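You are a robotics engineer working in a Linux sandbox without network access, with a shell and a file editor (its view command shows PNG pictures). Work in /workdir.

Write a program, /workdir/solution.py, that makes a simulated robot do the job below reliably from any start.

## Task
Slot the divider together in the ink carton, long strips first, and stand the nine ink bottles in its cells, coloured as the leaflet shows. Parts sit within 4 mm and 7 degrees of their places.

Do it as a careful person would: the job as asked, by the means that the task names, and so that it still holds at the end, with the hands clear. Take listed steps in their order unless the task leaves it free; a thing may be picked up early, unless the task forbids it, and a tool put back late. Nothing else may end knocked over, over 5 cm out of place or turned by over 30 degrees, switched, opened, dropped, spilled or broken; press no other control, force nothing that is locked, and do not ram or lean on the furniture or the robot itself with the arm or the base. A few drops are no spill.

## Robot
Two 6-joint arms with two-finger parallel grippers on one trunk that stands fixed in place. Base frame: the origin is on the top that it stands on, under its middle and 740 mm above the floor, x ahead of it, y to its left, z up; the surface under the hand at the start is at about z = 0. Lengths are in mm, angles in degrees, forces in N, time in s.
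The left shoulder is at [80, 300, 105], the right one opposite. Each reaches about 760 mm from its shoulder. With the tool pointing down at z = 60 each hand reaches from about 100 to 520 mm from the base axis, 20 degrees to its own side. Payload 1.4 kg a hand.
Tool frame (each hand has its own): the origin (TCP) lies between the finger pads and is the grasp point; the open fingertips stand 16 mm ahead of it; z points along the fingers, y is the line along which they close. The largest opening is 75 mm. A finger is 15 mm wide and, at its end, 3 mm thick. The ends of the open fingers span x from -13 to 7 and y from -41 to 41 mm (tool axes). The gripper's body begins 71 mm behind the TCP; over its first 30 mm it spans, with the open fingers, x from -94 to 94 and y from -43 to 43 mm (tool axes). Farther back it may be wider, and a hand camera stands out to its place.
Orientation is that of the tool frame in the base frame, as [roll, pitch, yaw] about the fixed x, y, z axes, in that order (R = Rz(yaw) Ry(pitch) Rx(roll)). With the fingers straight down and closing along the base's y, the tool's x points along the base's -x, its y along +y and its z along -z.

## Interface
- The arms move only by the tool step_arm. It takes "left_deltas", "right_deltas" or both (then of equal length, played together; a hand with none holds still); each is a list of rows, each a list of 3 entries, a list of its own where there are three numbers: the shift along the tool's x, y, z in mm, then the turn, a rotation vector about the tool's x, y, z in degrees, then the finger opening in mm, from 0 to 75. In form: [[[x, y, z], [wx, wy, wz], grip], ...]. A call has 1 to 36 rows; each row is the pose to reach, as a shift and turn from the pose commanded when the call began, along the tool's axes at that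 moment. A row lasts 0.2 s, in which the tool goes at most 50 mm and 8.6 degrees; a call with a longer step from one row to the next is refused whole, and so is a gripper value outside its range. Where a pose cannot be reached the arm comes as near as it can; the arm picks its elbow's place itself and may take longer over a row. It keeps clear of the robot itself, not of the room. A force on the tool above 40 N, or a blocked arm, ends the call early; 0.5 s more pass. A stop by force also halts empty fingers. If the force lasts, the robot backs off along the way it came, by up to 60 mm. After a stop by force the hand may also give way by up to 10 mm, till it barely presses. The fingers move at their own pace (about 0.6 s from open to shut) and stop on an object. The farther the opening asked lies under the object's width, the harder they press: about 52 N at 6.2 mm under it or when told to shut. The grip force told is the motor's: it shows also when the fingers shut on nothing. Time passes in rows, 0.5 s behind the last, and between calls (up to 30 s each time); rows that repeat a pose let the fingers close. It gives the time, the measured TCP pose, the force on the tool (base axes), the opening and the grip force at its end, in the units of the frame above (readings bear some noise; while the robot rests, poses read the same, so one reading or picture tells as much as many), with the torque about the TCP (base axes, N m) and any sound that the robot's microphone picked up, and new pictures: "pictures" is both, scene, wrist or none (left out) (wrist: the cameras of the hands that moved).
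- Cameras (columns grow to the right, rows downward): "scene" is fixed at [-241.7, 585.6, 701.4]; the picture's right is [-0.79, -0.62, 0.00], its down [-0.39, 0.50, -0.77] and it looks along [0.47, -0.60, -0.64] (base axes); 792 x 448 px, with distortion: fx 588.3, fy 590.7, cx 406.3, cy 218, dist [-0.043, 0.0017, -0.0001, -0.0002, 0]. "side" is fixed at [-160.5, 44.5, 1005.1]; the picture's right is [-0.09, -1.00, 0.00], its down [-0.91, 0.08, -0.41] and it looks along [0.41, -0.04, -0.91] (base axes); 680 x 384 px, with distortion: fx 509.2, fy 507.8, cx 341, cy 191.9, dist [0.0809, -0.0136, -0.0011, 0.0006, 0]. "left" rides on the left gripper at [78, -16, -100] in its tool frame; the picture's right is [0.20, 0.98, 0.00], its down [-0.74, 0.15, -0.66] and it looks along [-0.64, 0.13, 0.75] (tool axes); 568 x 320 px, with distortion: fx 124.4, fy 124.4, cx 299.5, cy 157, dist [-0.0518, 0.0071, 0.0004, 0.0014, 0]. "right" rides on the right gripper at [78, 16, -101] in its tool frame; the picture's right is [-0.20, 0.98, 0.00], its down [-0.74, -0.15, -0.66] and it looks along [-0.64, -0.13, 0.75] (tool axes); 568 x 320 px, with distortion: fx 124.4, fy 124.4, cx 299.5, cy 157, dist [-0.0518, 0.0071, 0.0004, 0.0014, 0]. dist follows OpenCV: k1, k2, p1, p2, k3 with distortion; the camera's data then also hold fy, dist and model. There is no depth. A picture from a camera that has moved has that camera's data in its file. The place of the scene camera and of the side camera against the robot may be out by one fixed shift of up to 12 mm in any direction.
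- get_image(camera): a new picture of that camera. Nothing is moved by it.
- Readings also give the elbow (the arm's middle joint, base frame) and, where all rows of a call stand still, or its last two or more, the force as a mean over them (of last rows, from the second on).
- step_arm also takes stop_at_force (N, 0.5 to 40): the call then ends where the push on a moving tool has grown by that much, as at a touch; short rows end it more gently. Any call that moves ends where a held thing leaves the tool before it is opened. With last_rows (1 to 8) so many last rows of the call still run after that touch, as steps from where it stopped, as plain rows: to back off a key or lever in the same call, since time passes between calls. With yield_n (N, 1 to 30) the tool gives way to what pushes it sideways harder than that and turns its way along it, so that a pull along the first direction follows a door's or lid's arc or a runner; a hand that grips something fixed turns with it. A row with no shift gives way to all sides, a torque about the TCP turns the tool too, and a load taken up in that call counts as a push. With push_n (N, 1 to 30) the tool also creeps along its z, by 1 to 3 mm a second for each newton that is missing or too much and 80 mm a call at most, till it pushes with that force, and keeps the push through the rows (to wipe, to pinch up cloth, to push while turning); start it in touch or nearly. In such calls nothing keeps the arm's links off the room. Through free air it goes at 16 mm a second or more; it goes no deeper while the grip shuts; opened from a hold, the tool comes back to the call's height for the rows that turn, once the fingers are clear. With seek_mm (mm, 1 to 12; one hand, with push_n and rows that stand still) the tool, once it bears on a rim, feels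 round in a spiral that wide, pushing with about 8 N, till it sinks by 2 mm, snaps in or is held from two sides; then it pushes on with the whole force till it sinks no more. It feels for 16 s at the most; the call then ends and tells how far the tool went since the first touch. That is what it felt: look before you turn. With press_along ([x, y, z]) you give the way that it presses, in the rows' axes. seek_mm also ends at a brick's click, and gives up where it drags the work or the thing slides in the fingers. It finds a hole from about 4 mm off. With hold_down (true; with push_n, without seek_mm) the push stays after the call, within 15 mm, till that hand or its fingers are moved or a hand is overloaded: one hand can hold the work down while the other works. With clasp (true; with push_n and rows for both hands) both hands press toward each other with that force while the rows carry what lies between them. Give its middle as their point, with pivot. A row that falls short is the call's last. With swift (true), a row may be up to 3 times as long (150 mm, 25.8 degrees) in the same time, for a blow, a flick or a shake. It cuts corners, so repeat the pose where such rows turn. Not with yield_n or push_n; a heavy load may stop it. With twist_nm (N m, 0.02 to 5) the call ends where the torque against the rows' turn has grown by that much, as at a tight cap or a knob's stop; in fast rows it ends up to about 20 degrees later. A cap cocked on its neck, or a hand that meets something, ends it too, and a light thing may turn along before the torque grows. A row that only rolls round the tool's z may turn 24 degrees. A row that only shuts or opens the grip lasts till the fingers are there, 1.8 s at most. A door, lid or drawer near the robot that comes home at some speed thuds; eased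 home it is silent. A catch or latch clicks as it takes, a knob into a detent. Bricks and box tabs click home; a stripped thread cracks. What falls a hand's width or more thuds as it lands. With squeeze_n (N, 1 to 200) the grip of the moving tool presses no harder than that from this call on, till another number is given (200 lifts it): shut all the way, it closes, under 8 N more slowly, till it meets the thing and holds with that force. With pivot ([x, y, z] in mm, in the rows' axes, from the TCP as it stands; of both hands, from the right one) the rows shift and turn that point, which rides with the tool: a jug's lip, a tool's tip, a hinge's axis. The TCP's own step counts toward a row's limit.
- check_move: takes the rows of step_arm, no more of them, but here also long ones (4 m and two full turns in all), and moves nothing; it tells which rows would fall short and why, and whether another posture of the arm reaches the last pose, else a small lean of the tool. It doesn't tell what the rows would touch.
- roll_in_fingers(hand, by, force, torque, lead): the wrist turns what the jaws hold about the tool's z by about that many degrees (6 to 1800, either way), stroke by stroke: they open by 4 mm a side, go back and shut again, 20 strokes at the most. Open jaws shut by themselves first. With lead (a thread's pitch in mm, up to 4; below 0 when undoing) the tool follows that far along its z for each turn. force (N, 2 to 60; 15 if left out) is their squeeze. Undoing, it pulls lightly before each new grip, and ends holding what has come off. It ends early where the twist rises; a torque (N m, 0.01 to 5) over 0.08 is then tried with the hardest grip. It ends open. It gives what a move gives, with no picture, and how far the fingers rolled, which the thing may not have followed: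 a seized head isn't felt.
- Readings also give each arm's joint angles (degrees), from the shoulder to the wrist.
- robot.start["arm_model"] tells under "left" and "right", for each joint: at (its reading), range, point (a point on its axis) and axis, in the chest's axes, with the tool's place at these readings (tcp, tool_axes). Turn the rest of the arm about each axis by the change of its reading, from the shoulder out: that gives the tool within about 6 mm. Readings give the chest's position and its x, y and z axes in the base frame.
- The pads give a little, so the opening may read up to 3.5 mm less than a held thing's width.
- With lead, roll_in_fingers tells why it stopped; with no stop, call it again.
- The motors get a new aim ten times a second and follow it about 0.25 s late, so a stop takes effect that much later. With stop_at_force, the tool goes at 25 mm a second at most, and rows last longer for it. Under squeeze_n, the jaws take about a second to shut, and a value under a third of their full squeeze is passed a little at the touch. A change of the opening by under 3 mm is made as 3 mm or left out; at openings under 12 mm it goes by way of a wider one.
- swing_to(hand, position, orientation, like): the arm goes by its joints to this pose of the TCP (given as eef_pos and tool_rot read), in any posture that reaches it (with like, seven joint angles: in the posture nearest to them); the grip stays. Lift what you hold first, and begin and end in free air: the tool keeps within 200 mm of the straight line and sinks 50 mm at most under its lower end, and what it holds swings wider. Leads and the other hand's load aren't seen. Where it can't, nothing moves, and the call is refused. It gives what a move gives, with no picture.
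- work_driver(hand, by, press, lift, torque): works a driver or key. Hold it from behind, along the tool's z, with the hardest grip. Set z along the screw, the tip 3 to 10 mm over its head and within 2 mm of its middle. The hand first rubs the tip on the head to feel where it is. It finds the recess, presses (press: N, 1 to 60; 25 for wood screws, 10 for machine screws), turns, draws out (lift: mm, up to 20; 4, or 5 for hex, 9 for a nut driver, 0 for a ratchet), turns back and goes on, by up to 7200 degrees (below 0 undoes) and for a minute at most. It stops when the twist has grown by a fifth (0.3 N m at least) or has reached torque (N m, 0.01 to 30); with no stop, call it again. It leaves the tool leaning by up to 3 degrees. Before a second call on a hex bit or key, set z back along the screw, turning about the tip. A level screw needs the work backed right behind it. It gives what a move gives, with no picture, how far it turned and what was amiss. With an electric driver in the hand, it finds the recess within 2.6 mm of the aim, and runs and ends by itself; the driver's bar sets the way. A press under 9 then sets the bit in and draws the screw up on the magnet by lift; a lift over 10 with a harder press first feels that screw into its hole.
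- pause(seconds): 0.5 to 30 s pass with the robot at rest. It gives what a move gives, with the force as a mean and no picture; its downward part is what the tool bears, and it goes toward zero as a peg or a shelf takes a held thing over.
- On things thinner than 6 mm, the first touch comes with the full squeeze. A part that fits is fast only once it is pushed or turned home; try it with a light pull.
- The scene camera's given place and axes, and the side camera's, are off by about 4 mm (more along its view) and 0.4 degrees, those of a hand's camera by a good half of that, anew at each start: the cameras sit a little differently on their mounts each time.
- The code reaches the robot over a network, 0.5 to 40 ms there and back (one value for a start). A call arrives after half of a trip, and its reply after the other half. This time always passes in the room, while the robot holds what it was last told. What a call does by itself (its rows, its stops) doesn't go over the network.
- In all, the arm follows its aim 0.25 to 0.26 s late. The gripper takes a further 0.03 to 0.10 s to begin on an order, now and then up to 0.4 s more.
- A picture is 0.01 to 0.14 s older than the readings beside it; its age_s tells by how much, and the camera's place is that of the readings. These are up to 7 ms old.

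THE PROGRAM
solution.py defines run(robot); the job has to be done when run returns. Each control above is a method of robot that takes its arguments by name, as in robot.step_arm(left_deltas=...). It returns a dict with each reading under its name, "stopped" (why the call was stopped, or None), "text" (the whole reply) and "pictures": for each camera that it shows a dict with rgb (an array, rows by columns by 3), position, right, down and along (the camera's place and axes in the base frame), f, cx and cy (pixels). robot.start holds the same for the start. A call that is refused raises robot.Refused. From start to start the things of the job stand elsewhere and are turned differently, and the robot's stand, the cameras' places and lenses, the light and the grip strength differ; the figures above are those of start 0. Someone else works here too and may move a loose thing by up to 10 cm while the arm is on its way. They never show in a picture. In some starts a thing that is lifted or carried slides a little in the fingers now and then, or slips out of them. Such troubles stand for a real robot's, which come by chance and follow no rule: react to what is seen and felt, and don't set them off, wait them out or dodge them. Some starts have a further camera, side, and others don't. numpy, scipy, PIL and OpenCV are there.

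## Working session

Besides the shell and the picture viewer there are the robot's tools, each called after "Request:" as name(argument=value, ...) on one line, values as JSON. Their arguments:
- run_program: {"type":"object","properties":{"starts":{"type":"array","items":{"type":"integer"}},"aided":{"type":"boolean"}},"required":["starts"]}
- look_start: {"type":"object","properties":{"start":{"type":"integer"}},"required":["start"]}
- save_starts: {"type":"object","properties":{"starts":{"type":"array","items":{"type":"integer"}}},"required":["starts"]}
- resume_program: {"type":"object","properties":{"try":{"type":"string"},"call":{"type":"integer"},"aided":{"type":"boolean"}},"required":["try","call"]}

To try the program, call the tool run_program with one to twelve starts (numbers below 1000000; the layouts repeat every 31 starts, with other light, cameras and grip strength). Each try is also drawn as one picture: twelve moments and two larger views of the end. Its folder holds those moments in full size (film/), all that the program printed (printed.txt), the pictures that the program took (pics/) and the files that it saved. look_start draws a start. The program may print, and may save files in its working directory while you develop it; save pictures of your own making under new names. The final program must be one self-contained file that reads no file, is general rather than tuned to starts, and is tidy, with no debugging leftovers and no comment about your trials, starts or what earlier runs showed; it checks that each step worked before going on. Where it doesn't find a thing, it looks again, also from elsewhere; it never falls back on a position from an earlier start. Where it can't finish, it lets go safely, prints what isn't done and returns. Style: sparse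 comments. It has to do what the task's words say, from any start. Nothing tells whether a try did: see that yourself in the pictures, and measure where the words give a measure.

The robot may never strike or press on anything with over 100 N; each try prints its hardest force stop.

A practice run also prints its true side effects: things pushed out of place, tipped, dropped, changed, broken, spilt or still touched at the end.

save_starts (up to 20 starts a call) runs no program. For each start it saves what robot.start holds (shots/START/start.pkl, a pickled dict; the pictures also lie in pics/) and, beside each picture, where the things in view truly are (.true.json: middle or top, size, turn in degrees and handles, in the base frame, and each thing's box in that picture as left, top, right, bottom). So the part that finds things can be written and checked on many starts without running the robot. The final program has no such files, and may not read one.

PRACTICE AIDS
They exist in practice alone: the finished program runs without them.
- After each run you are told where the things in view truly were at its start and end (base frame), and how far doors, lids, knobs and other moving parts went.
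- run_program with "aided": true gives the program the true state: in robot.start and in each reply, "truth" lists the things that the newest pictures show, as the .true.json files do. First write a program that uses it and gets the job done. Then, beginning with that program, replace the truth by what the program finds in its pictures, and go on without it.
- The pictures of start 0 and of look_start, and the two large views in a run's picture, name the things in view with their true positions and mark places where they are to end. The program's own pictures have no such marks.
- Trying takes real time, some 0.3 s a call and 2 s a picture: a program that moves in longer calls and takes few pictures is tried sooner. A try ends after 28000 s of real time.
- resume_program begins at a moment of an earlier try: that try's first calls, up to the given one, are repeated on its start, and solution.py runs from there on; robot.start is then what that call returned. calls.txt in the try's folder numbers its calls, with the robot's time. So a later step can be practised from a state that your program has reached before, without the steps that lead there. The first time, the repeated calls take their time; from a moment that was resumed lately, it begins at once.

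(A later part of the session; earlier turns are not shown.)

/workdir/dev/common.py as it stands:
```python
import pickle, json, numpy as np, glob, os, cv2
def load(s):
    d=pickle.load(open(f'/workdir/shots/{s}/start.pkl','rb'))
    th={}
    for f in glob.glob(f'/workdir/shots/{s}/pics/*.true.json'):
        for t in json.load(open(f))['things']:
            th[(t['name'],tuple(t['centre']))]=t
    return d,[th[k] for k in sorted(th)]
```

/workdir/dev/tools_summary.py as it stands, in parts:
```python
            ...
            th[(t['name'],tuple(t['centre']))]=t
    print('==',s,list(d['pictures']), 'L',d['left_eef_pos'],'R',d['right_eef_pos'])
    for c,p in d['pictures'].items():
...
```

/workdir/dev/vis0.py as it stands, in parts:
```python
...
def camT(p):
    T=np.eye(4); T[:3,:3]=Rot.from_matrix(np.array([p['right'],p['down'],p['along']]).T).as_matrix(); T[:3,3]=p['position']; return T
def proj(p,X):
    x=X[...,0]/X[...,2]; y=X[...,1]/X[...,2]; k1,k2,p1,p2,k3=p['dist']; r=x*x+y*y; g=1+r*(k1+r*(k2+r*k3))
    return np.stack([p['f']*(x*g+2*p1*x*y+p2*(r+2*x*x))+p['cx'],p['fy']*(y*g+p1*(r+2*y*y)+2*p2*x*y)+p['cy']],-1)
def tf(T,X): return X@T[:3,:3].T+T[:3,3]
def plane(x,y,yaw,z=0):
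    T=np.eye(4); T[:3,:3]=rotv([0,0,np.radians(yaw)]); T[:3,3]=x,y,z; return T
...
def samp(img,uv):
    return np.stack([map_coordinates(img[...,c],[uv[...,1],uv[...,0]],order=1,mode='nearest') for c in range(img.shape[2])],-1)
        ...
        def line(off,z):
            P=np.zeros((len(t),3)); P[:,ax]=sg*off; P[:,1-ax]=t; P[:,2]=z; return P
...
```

View /tmp/m.png

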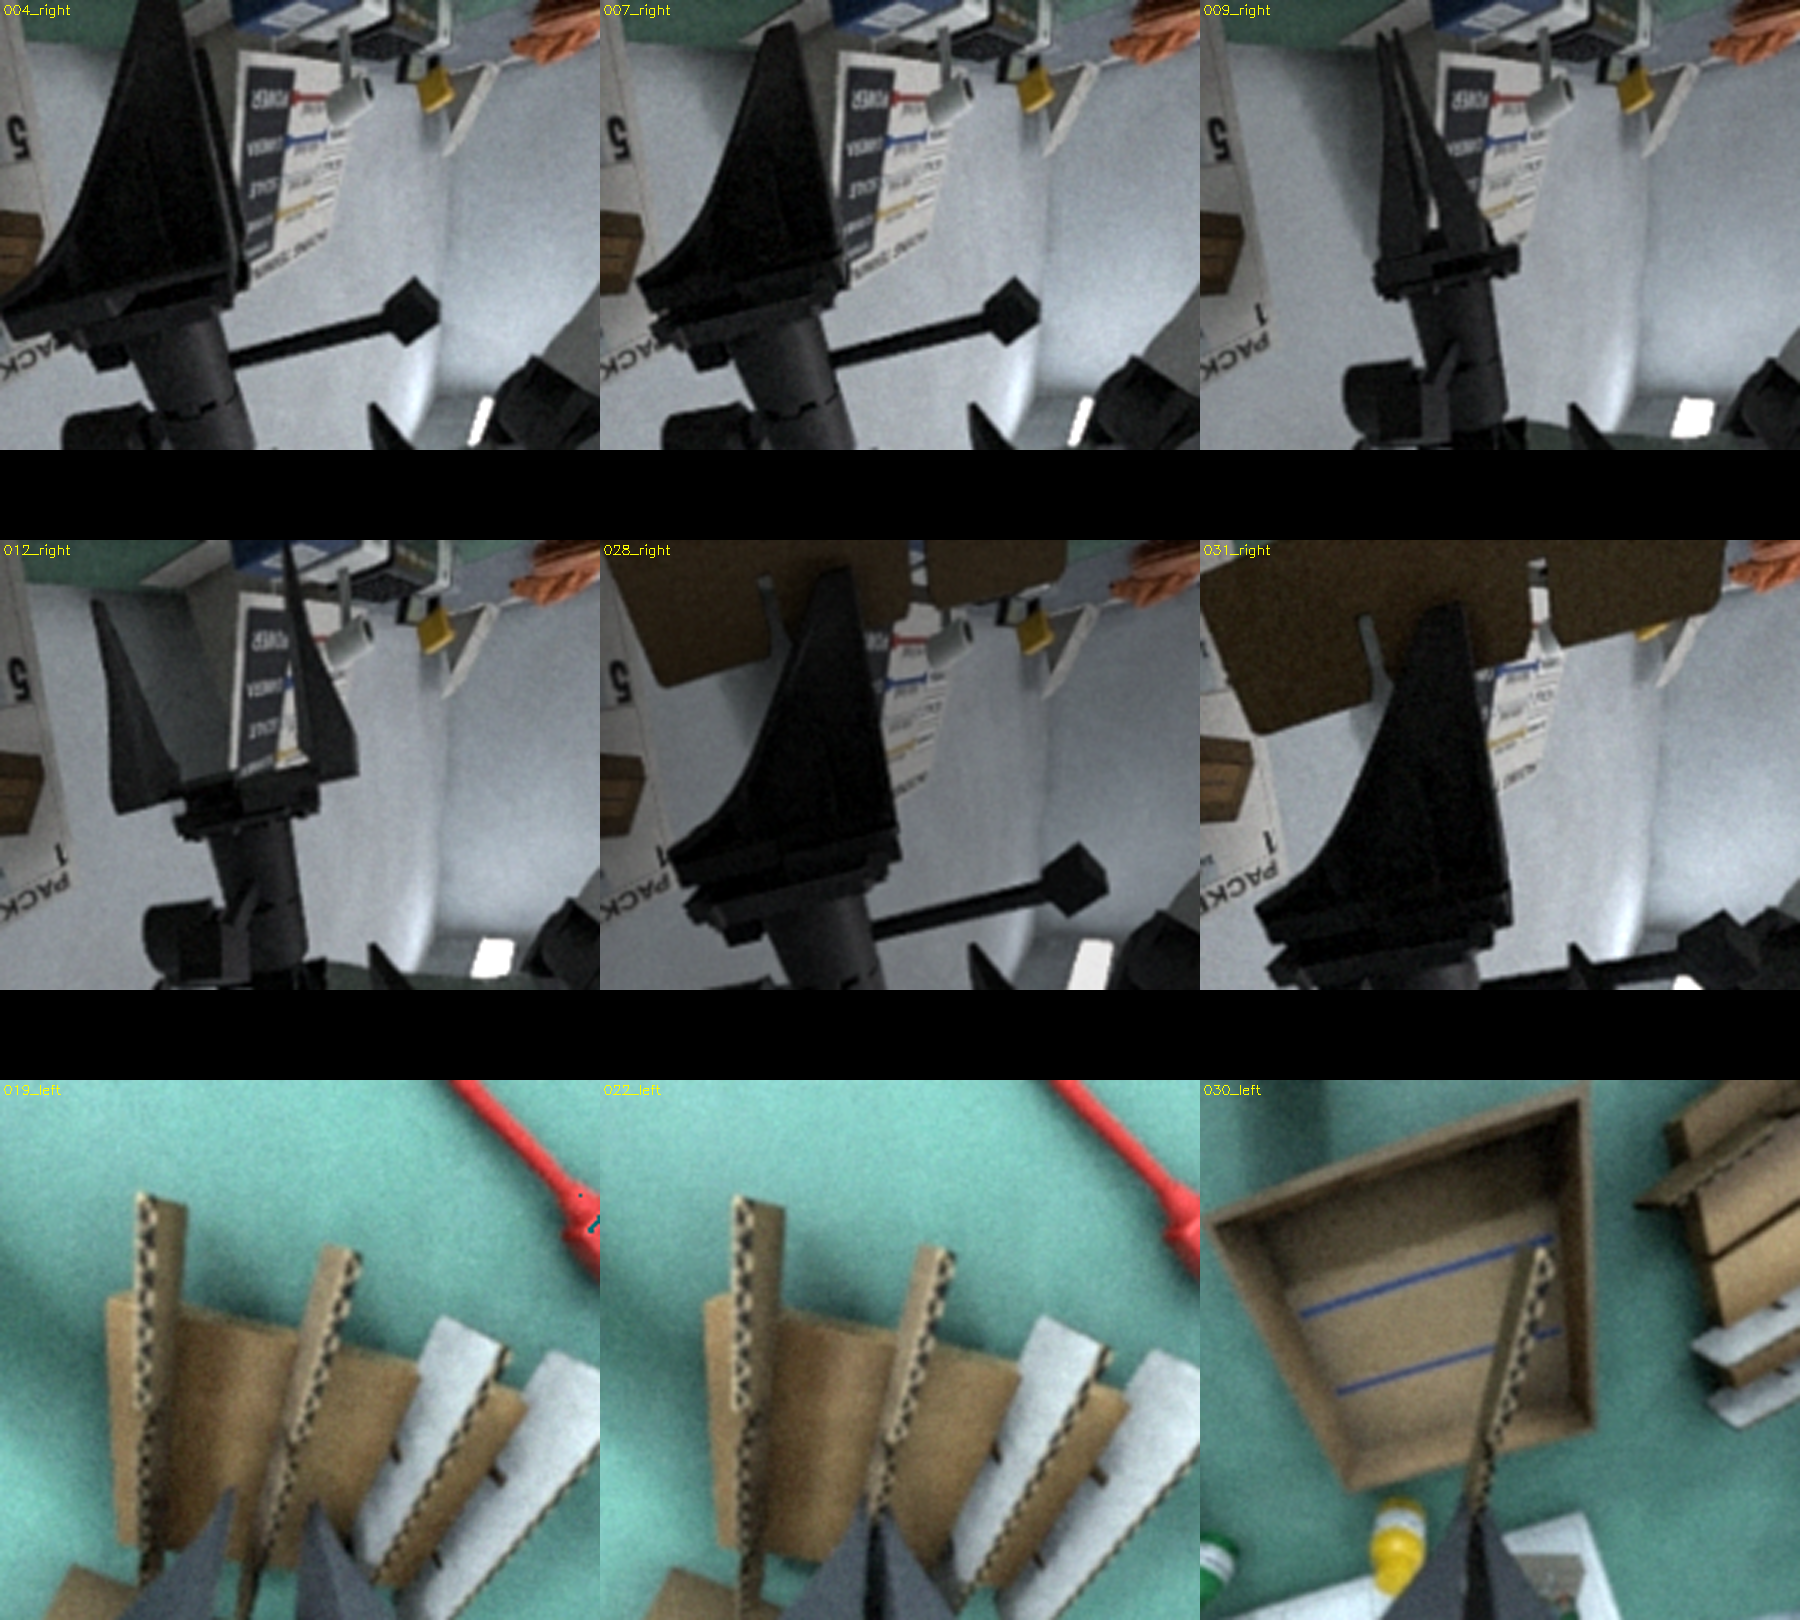

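```bash
cd /workdir/dev; cat > z.py <<'E'
from vis0 import *
import pickle
log=pickle.load(open('../runs/008_start0/log.pkl','rb'))
P=[(C[0],r['pictures']['right']) for t,c,C,r in log if t=='pic' and c=='right']
def rect(T,p,ax,x0,x1,z0,z1,s):
    u,w=np.meshgrid(np.arange(x0,x1,1/s),np.arange(z0,z1,1/s)); X=np.zeros(u.shape+(3,)); X[...,ax]=u; X[...,2]=w
    uv=proj(p,tf(np.linalg.inv(camT(p))@T,X)).astype(np.float32)
    im=cv2.remap(p['rgb'][:,:,::-1],uv[...,0],uv[...,1],cv2.INTER_CUBIC); im=(255*np.clip(im/170.,0,1)**0.55).astype(np.uint8)
    for a in range(x0,x1,20):
        cv2.line(im,(int((a-x0)*s),0),(int((a-x0)*s),im.shape[0]),(0,200,200),1); cv2.putText(im,str(a),(int((a-x0)*s)+2,12),0,.4,(0,0,255),1)
    for a in range(z0,z1,20):
        cv2.line(im,(0,int((a-z0)*s)),(im.shape[1],int((a-z0)*s)),(0,200,200),1); cv2.putText(im,str(a),(2,int((a-z0)*s)+12),0,.4,(0,0,255),1)
    return im
a=np.hstack([rect(*P[1],0,-100,100,-200,40,2.5),rect(*P[2],1,-100,100,-200,40,2.5),rect(*P[3],1,-100,100,-200,40,2.5)])
b=rect(*P[5],0,-100,100,-20,40,7.5)
cv2.imwrite('/tmp/m.png',np.vstack([a,b]))
print([l[3]['left_grip_width'] for l in log if l[0]!='pic'])
E
python3 z.py
```

```text
[75.0, 3.4, 3.4, 75.0, 28.5, 28.5, 28.5, 3.5, 3.5, 3.5, 3.5]
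```

View /tmp/m.png

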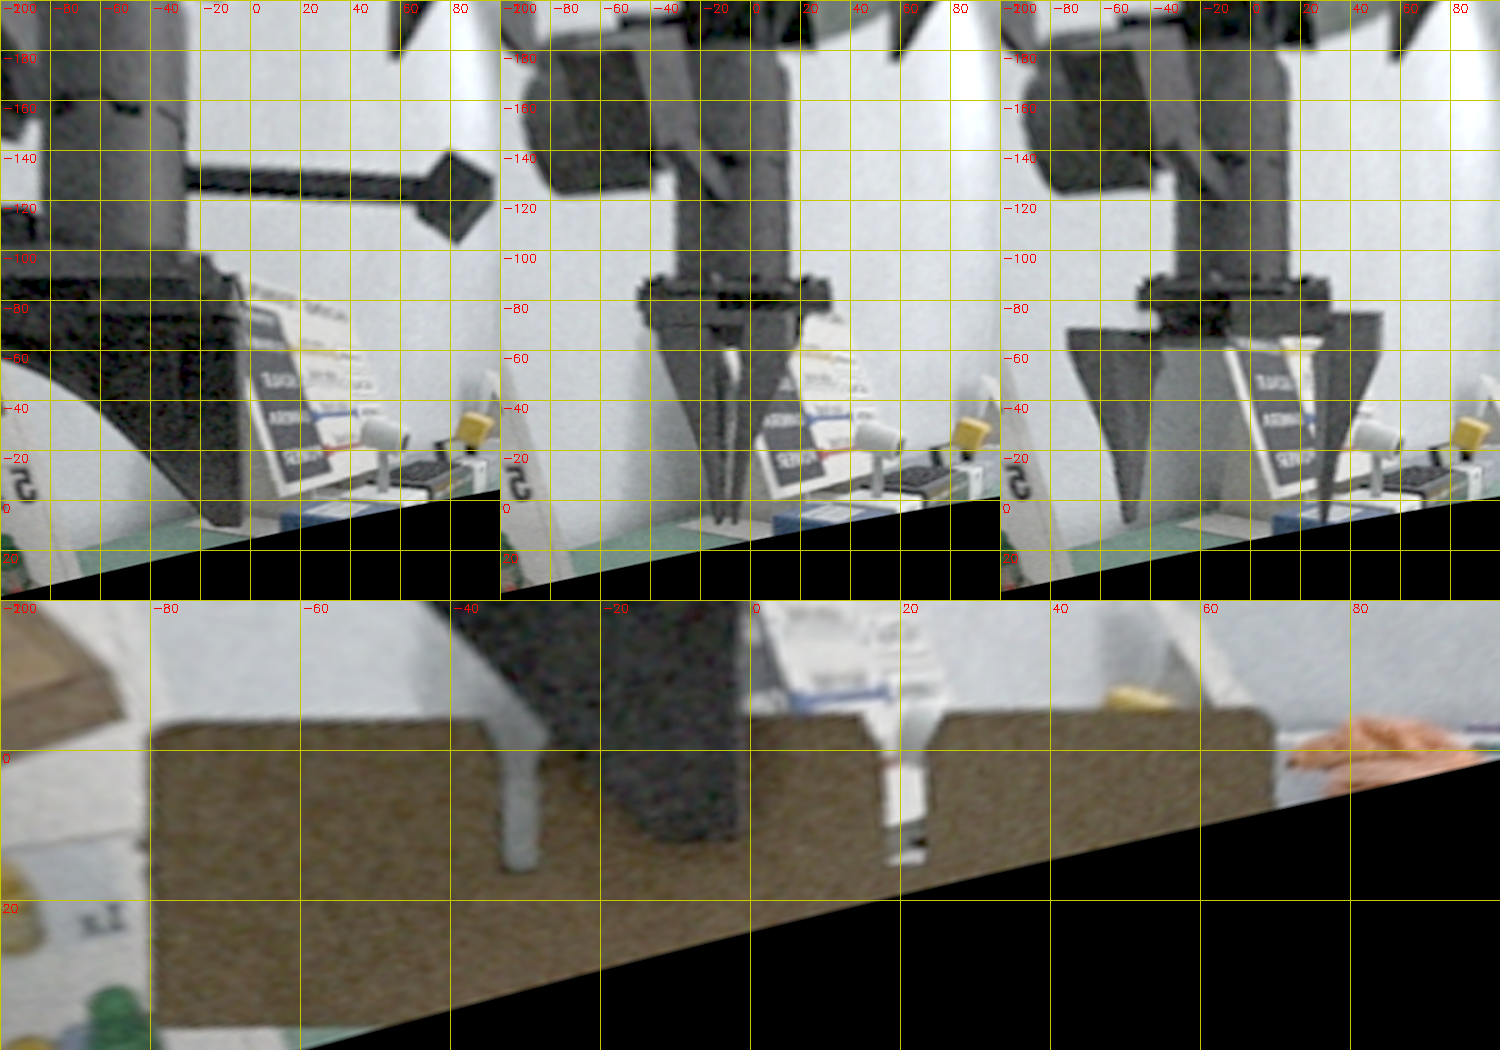

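```bash
cd /workdir/dev; cat > z.py <<'E'
from vis0 import *
import pickle
log=pickle.load(open('../runs/006_start0/log.pkl','rb'))
from common import *
def sheet(p,W,lean=27,s=2.,off=-96,Tc=None):
    u,v=np.meshgrid(np.arange(-230,230,1/s),np.arange(320,-20,-1/s))
    X=np.stack([u,off+v*np.sin(np.radians(lean)),v*np.cos(np.radians(lean))],-1)
    uv=proj(p,tf(np.linalg.inv(camT(p) if Tc is None else Tc)@W,X)).astype(np.float32)
    im=cv2.remap(p['rgb'][:,:,::-1],uv[...,0],uv[...,1],cv2.INTER_CUBIC); im=np.clip(im*230./np.percentile(im,97),0,255).astype(np.uint8)
    for a in range(-200,230,50): cv2.line(im,(int((a+230)*s),0),(int((a+230)*s),im.shape[0]),(0,200,200),1); cv2.putText(im,str(a),(int((a+230)*s)+2,12),0,.4,(0,0,255),1)
    for a in range(0,320,50): cv2.line(im,(0,int((320-a)*s)),(im.shape[1],int((320-a)*s)),(0,200,200),1); cv2.putText(im,str(a),(2,int((320-a)*s)+12),0,.4,(0,0,255),1)
    return im
W=plane(530,-53,-88)
ims=[]
for s,c in [(0,'side'),(93,'side')]:
    d,_=load(s); ims.append(sheet(d['pictures'][c],W,s=1.7))
cv2.imwrite('/tmp/m.png',np.hstack(ims))
E
python3 z.py
```

```text
(no output)
```

View /tmp/m.png

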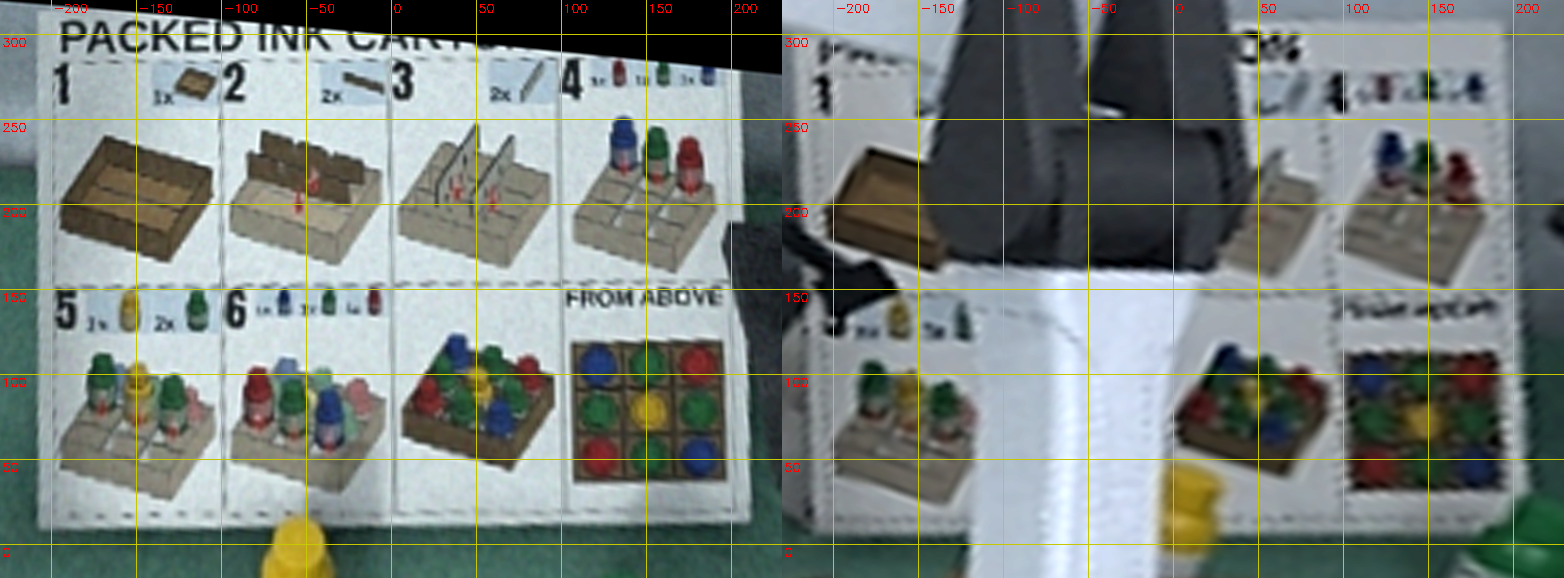

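```bash
cd /workdir/dev; cat > z.py <<'E'
from vis0 import *
from common import *
np.set_printoptions(suppress=True,linewidth=200,precision=2)
def chroma(rgb):
    c=cv2.GaussianBlur(rgb.astype(np.float32),(0,0),0.8)+4; l=np.log(c); return np.stack([l[...,0]-l[...,1],l[...,2]-l[...,1],l.mean(-1)],-1)
S={}
canvas=np.full((900,900,3),255,np.uint8)
col={'red':(0,0,255),'green':(0,170,0),'blue':(255,0,0),'yellow':(0,200,220),'table':(120,120,0),'card':(20,70,130),'short':(200,0,200),'label':(0,0,0)}
for s in sorted(int(a) for a in os.listdir('../shots')):
    d,th=load(s)
    for c in ('scene','side'):
        p=d['pictures'][c]; ch=chroma(p['rgb']); I=np.linalg.inv(camT(p))
        tt=json.load(open(f'../shots/{s}/pics/000_{c}.true.json'))['things']
        sh=[np.array([(t['box'][0]+t['box'][2])/2,(t['box'][1]+t['box'][3])/2])-proj(p,tf(I,np.array(t['centre']))) for t in tt if 'bottle' in t['name'] and 'box' in t]
        if len(sh)<3: continue
        sh=np.median(sh,0)-0.5
        at=lambda X: samp(ch,proj(p,tf(I,np.array(X,float)))+sh)
        g=np.mgrid[100:500:10,-500:200:10].reshape(2,-1).T; v=at(np.c_[g,0*g[:,0]]); v=v[(v[:,0]<-0.15)&(v[:,1]<0.1)]; tab=np.median(v,0)
        def add(k,v): S.setdefault(k,[]).append(np.r_[v,v-tab])
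        add('table',tab)
        for t in tt:
            x,y,z=t['centre']
            if 'bottle' in t['name']:
                add(t['name'].split()[0],np.median(at([[x+a,y+b,79] for a in(-4,0,4) for b in (-4,0,4)]),0))
            if t['name']=='ink carton':
                add('card',np.median(at([[x+a,y+b,40] for a in range(-50,51,10) for b in range(-50,51,10)]),0))
            if 'short' in t['name'] and c=='scene':
                a=np.radians(t['yaw']); add('short',np.median(at([[x+u*np.cos(a),y+u*np.sin(a),44] for u in range(-50,51,10)]),0))
for k,v in S.items():
    v=np.array(v); print(k,len(v),np.median(v,0),(np.percentile(v,84,0)-np.percentile(v,16,0))/2)
    for a in v: cv2.circle(canvas,(int(350+a[3]*220),int(450-a[4]*220)),2,col[k],-1)
cv2.imwrite('/tmp/m.png',canvas[100:850,150:880])
E
python3 z.py
```

```text
table 102 [-0.38 -0.1   3.85  0.    0.    0.  ] [0.04 0.03 0.14 0.   0.   0.  ]
card 102 [ 0.14 -0.26  3.82  0.52 -0.16 -0.05] [0.03 0.04 0.13 0.02 0.01 0.15]
short 102 [-0.03 -0.02  4.19  0.36  0.08  0.34] [0.05 0.05 0.21 0.03 0.03 0.18]
red 204 [ 1.09 -0.01  3.58  1.47  0.09 -0.26] [0.16 0.05 0.21 0.14 0.03 0.21]
green 408 [-0.91 -0.46  3.61 -0.53 -0.37 -0.2 ] [0.07 0.04 0.16 0.05 0.02 0.16]
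blue 204 [-0.6   0.65  3.68 -0.22  0.76 -0.15] [0.09 0.05 0.19 0.07 0.04 0.19]
yellow 102 [ 0.14 -1.33  3.96  0.53 -1.23  0.12] [0.04 0.16 0.15 0.02 0.15 0.15]
```

View /tmp/m.png

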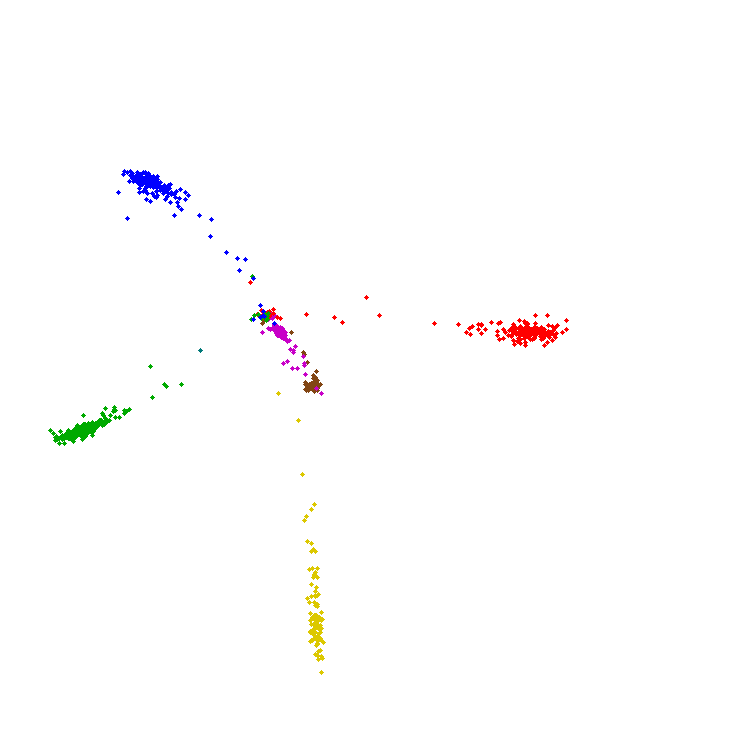

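```bash
cd /workdir/dev; cat > z.py <<'E'
from vis0 import *
from common import *
ims=[]
for s in [1,6,14,20,23,5,13,26]:
    d,th=load(s); s_=0.36
    y,x=np.meshgrid(np.arange(600,-900,-1/s_),np.arange(850,-250,-1/s_)); X=np.stack([x,y,0*x],-1)
    out=None
    for c in ('scene','side'):
        p=d['pictures'][c]; uv=proj(p,tf(np.linalg.inv(camT(p)),X)).astype(np.float32)
        im=cv2.remap(p['rgb'][:,:,::-1],uv[...,0],uv[...,1],cv2.INTER_LINEAR); im=np.clip(im*1.8,0,255).astype(np.uint8)
        if out is None: out=im
        else:
            g=lambda a:(a[...,1].astype(int)-a[...,2])>18
            m=(im.sum(2)>0)&~(g(out)&~g(im)); out[m]=im[m]
    for a in range(-200,900,200): v=int((850-a)*s_); cv2.line(out,(0,v),(out.shape[1],v),(0,160,160),1); cv2.putText(out,str(a),(0,v),0,.4,(0,255,255),1)
    for a in range(-800,600,200): u=int((600-a)*s_); cv2.line(out,(u,0),(u,out.shape[0]),(0,160,160),1); cv2.putText(out,str(a),(u,12),0,.4,(0,255,255),1)
    for t in th:
        if 'bottle' in t['name']: cv2.circle(out,(int((600-t['centre'][1])*s_),int((850-t['centre'][0])*s_)),7,(255,0,255),1)
    cv2.putText(out,str(s),(5,40),0,.8,(0,0,255),2); ims.append(out)
ims.append(ims[0]*0)
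cv2.imwrite('/tmp/m.png',np.vstack([np.hstack(ims[i:i+3]) for i in (0,3,6)]))
E
python3 z.py
```

```text
(no output)
```

View /tmp/m.png

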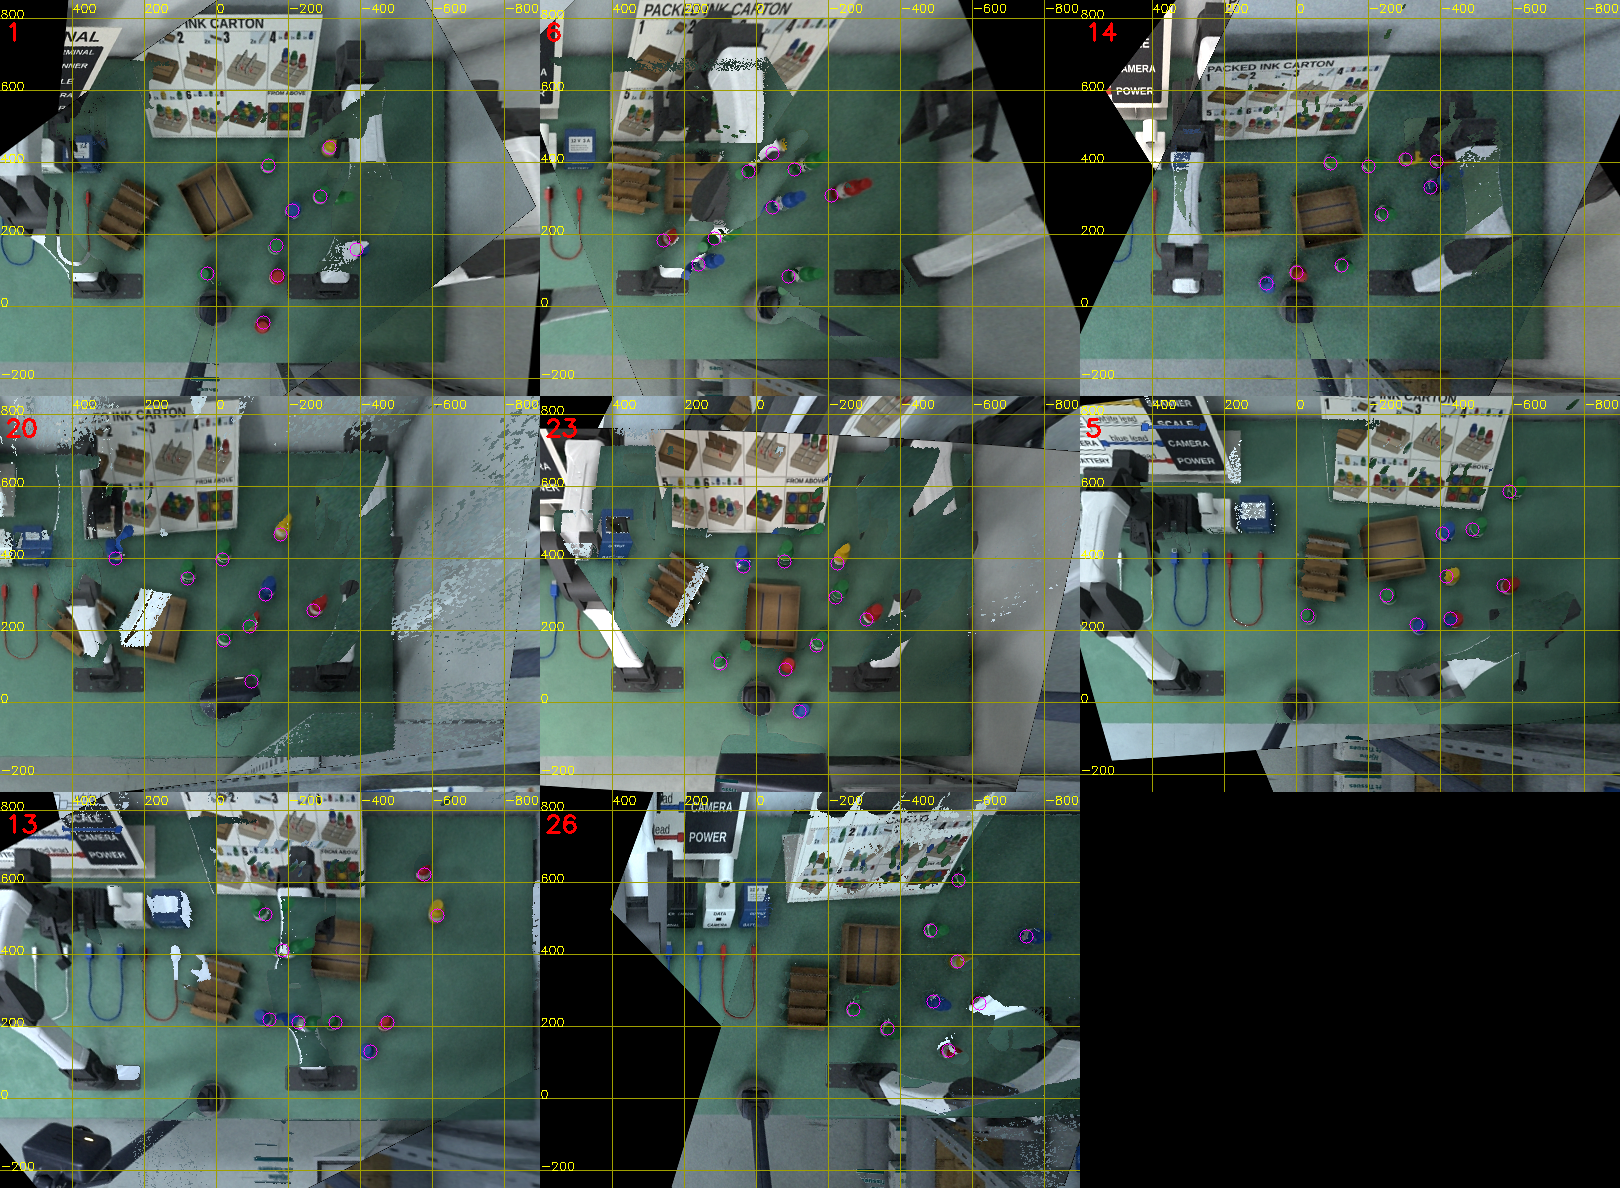

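```bash
cd /workdir/dev; cat > z.py <<'E'
from vis0 import *
import pickle
D=pickle.load(open('D.pkl','rb')); W=plane(249,81,-94); ims=[]
c=[]
for d in D:
    Tc=W@np.linalg.inv(d['Tco'])
    for b in [(379,2),(270,-154),(187,-150),(354,-168)]:
        uv=proj(d['p'],tf(np.linalg.inv(Tc),np.array([[*b,0],[*b,79.]]))); 
        if (uv[:,1]>5).all() and (abs(uv[:,0]-290)<260).all() and (uv[:,1]<300).all(): c.append((np.linalg.norm(uv[0]-uv[1]),d,b,Tc))
c.sort(key=lambda a:-a[0])
for _,d,b,Tc in c[:12:3]:
    v=np.r_[b,0]-Tc[:3,3]; el=np.degrees(np.arctan2(Tc[2,3]-40,np.hypot(*v[:2]))); v[2]=0; v/=np.linalg.norm(v); r=np.cross(v,[0,0,1]); s=7
    u,z=np.meshgrid(np.arange(-28,28,1/s),np.arange(100,-25,-1/s)); X=np.r_[b,0]+u[...,None]*r+z[...,None]*np.array([0,0,1])
    uv=proj(d['p'],tf(np.linalg.inv(Tc),X)).astype(np.float32)
    im=np.clip(cv2.remap(d['p']['rgb'][:,:,::-1],uv[...,0],uv[...,1],cv2.INTER_CUBIC)*1.8,0,255).astype(np.uint8)
    for a in range(-20,21,10): cv2.line(im,(int((a+28)*s),0),(int((a+28)*s),im.shape[0]),(0,160,160),1)
    for a in range(-20,100,10): cv2.line(im,(0,int((100-a)*s)),(im.shape[1],int((100-a)*s)),(0,160,160),1); cv2.putText(im,str(a),(2,int((100-a)*s)),0,.4,(0,0,255),1)
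    cv2.putText(im,'%.0f'%el,(200,20),0,.7,(0,0,255),2); ims.append(im)
cv2.imwrite('/tmp/m.png',np.hstack(ims))
E
python3 z.py
```

```text
(no output)
```

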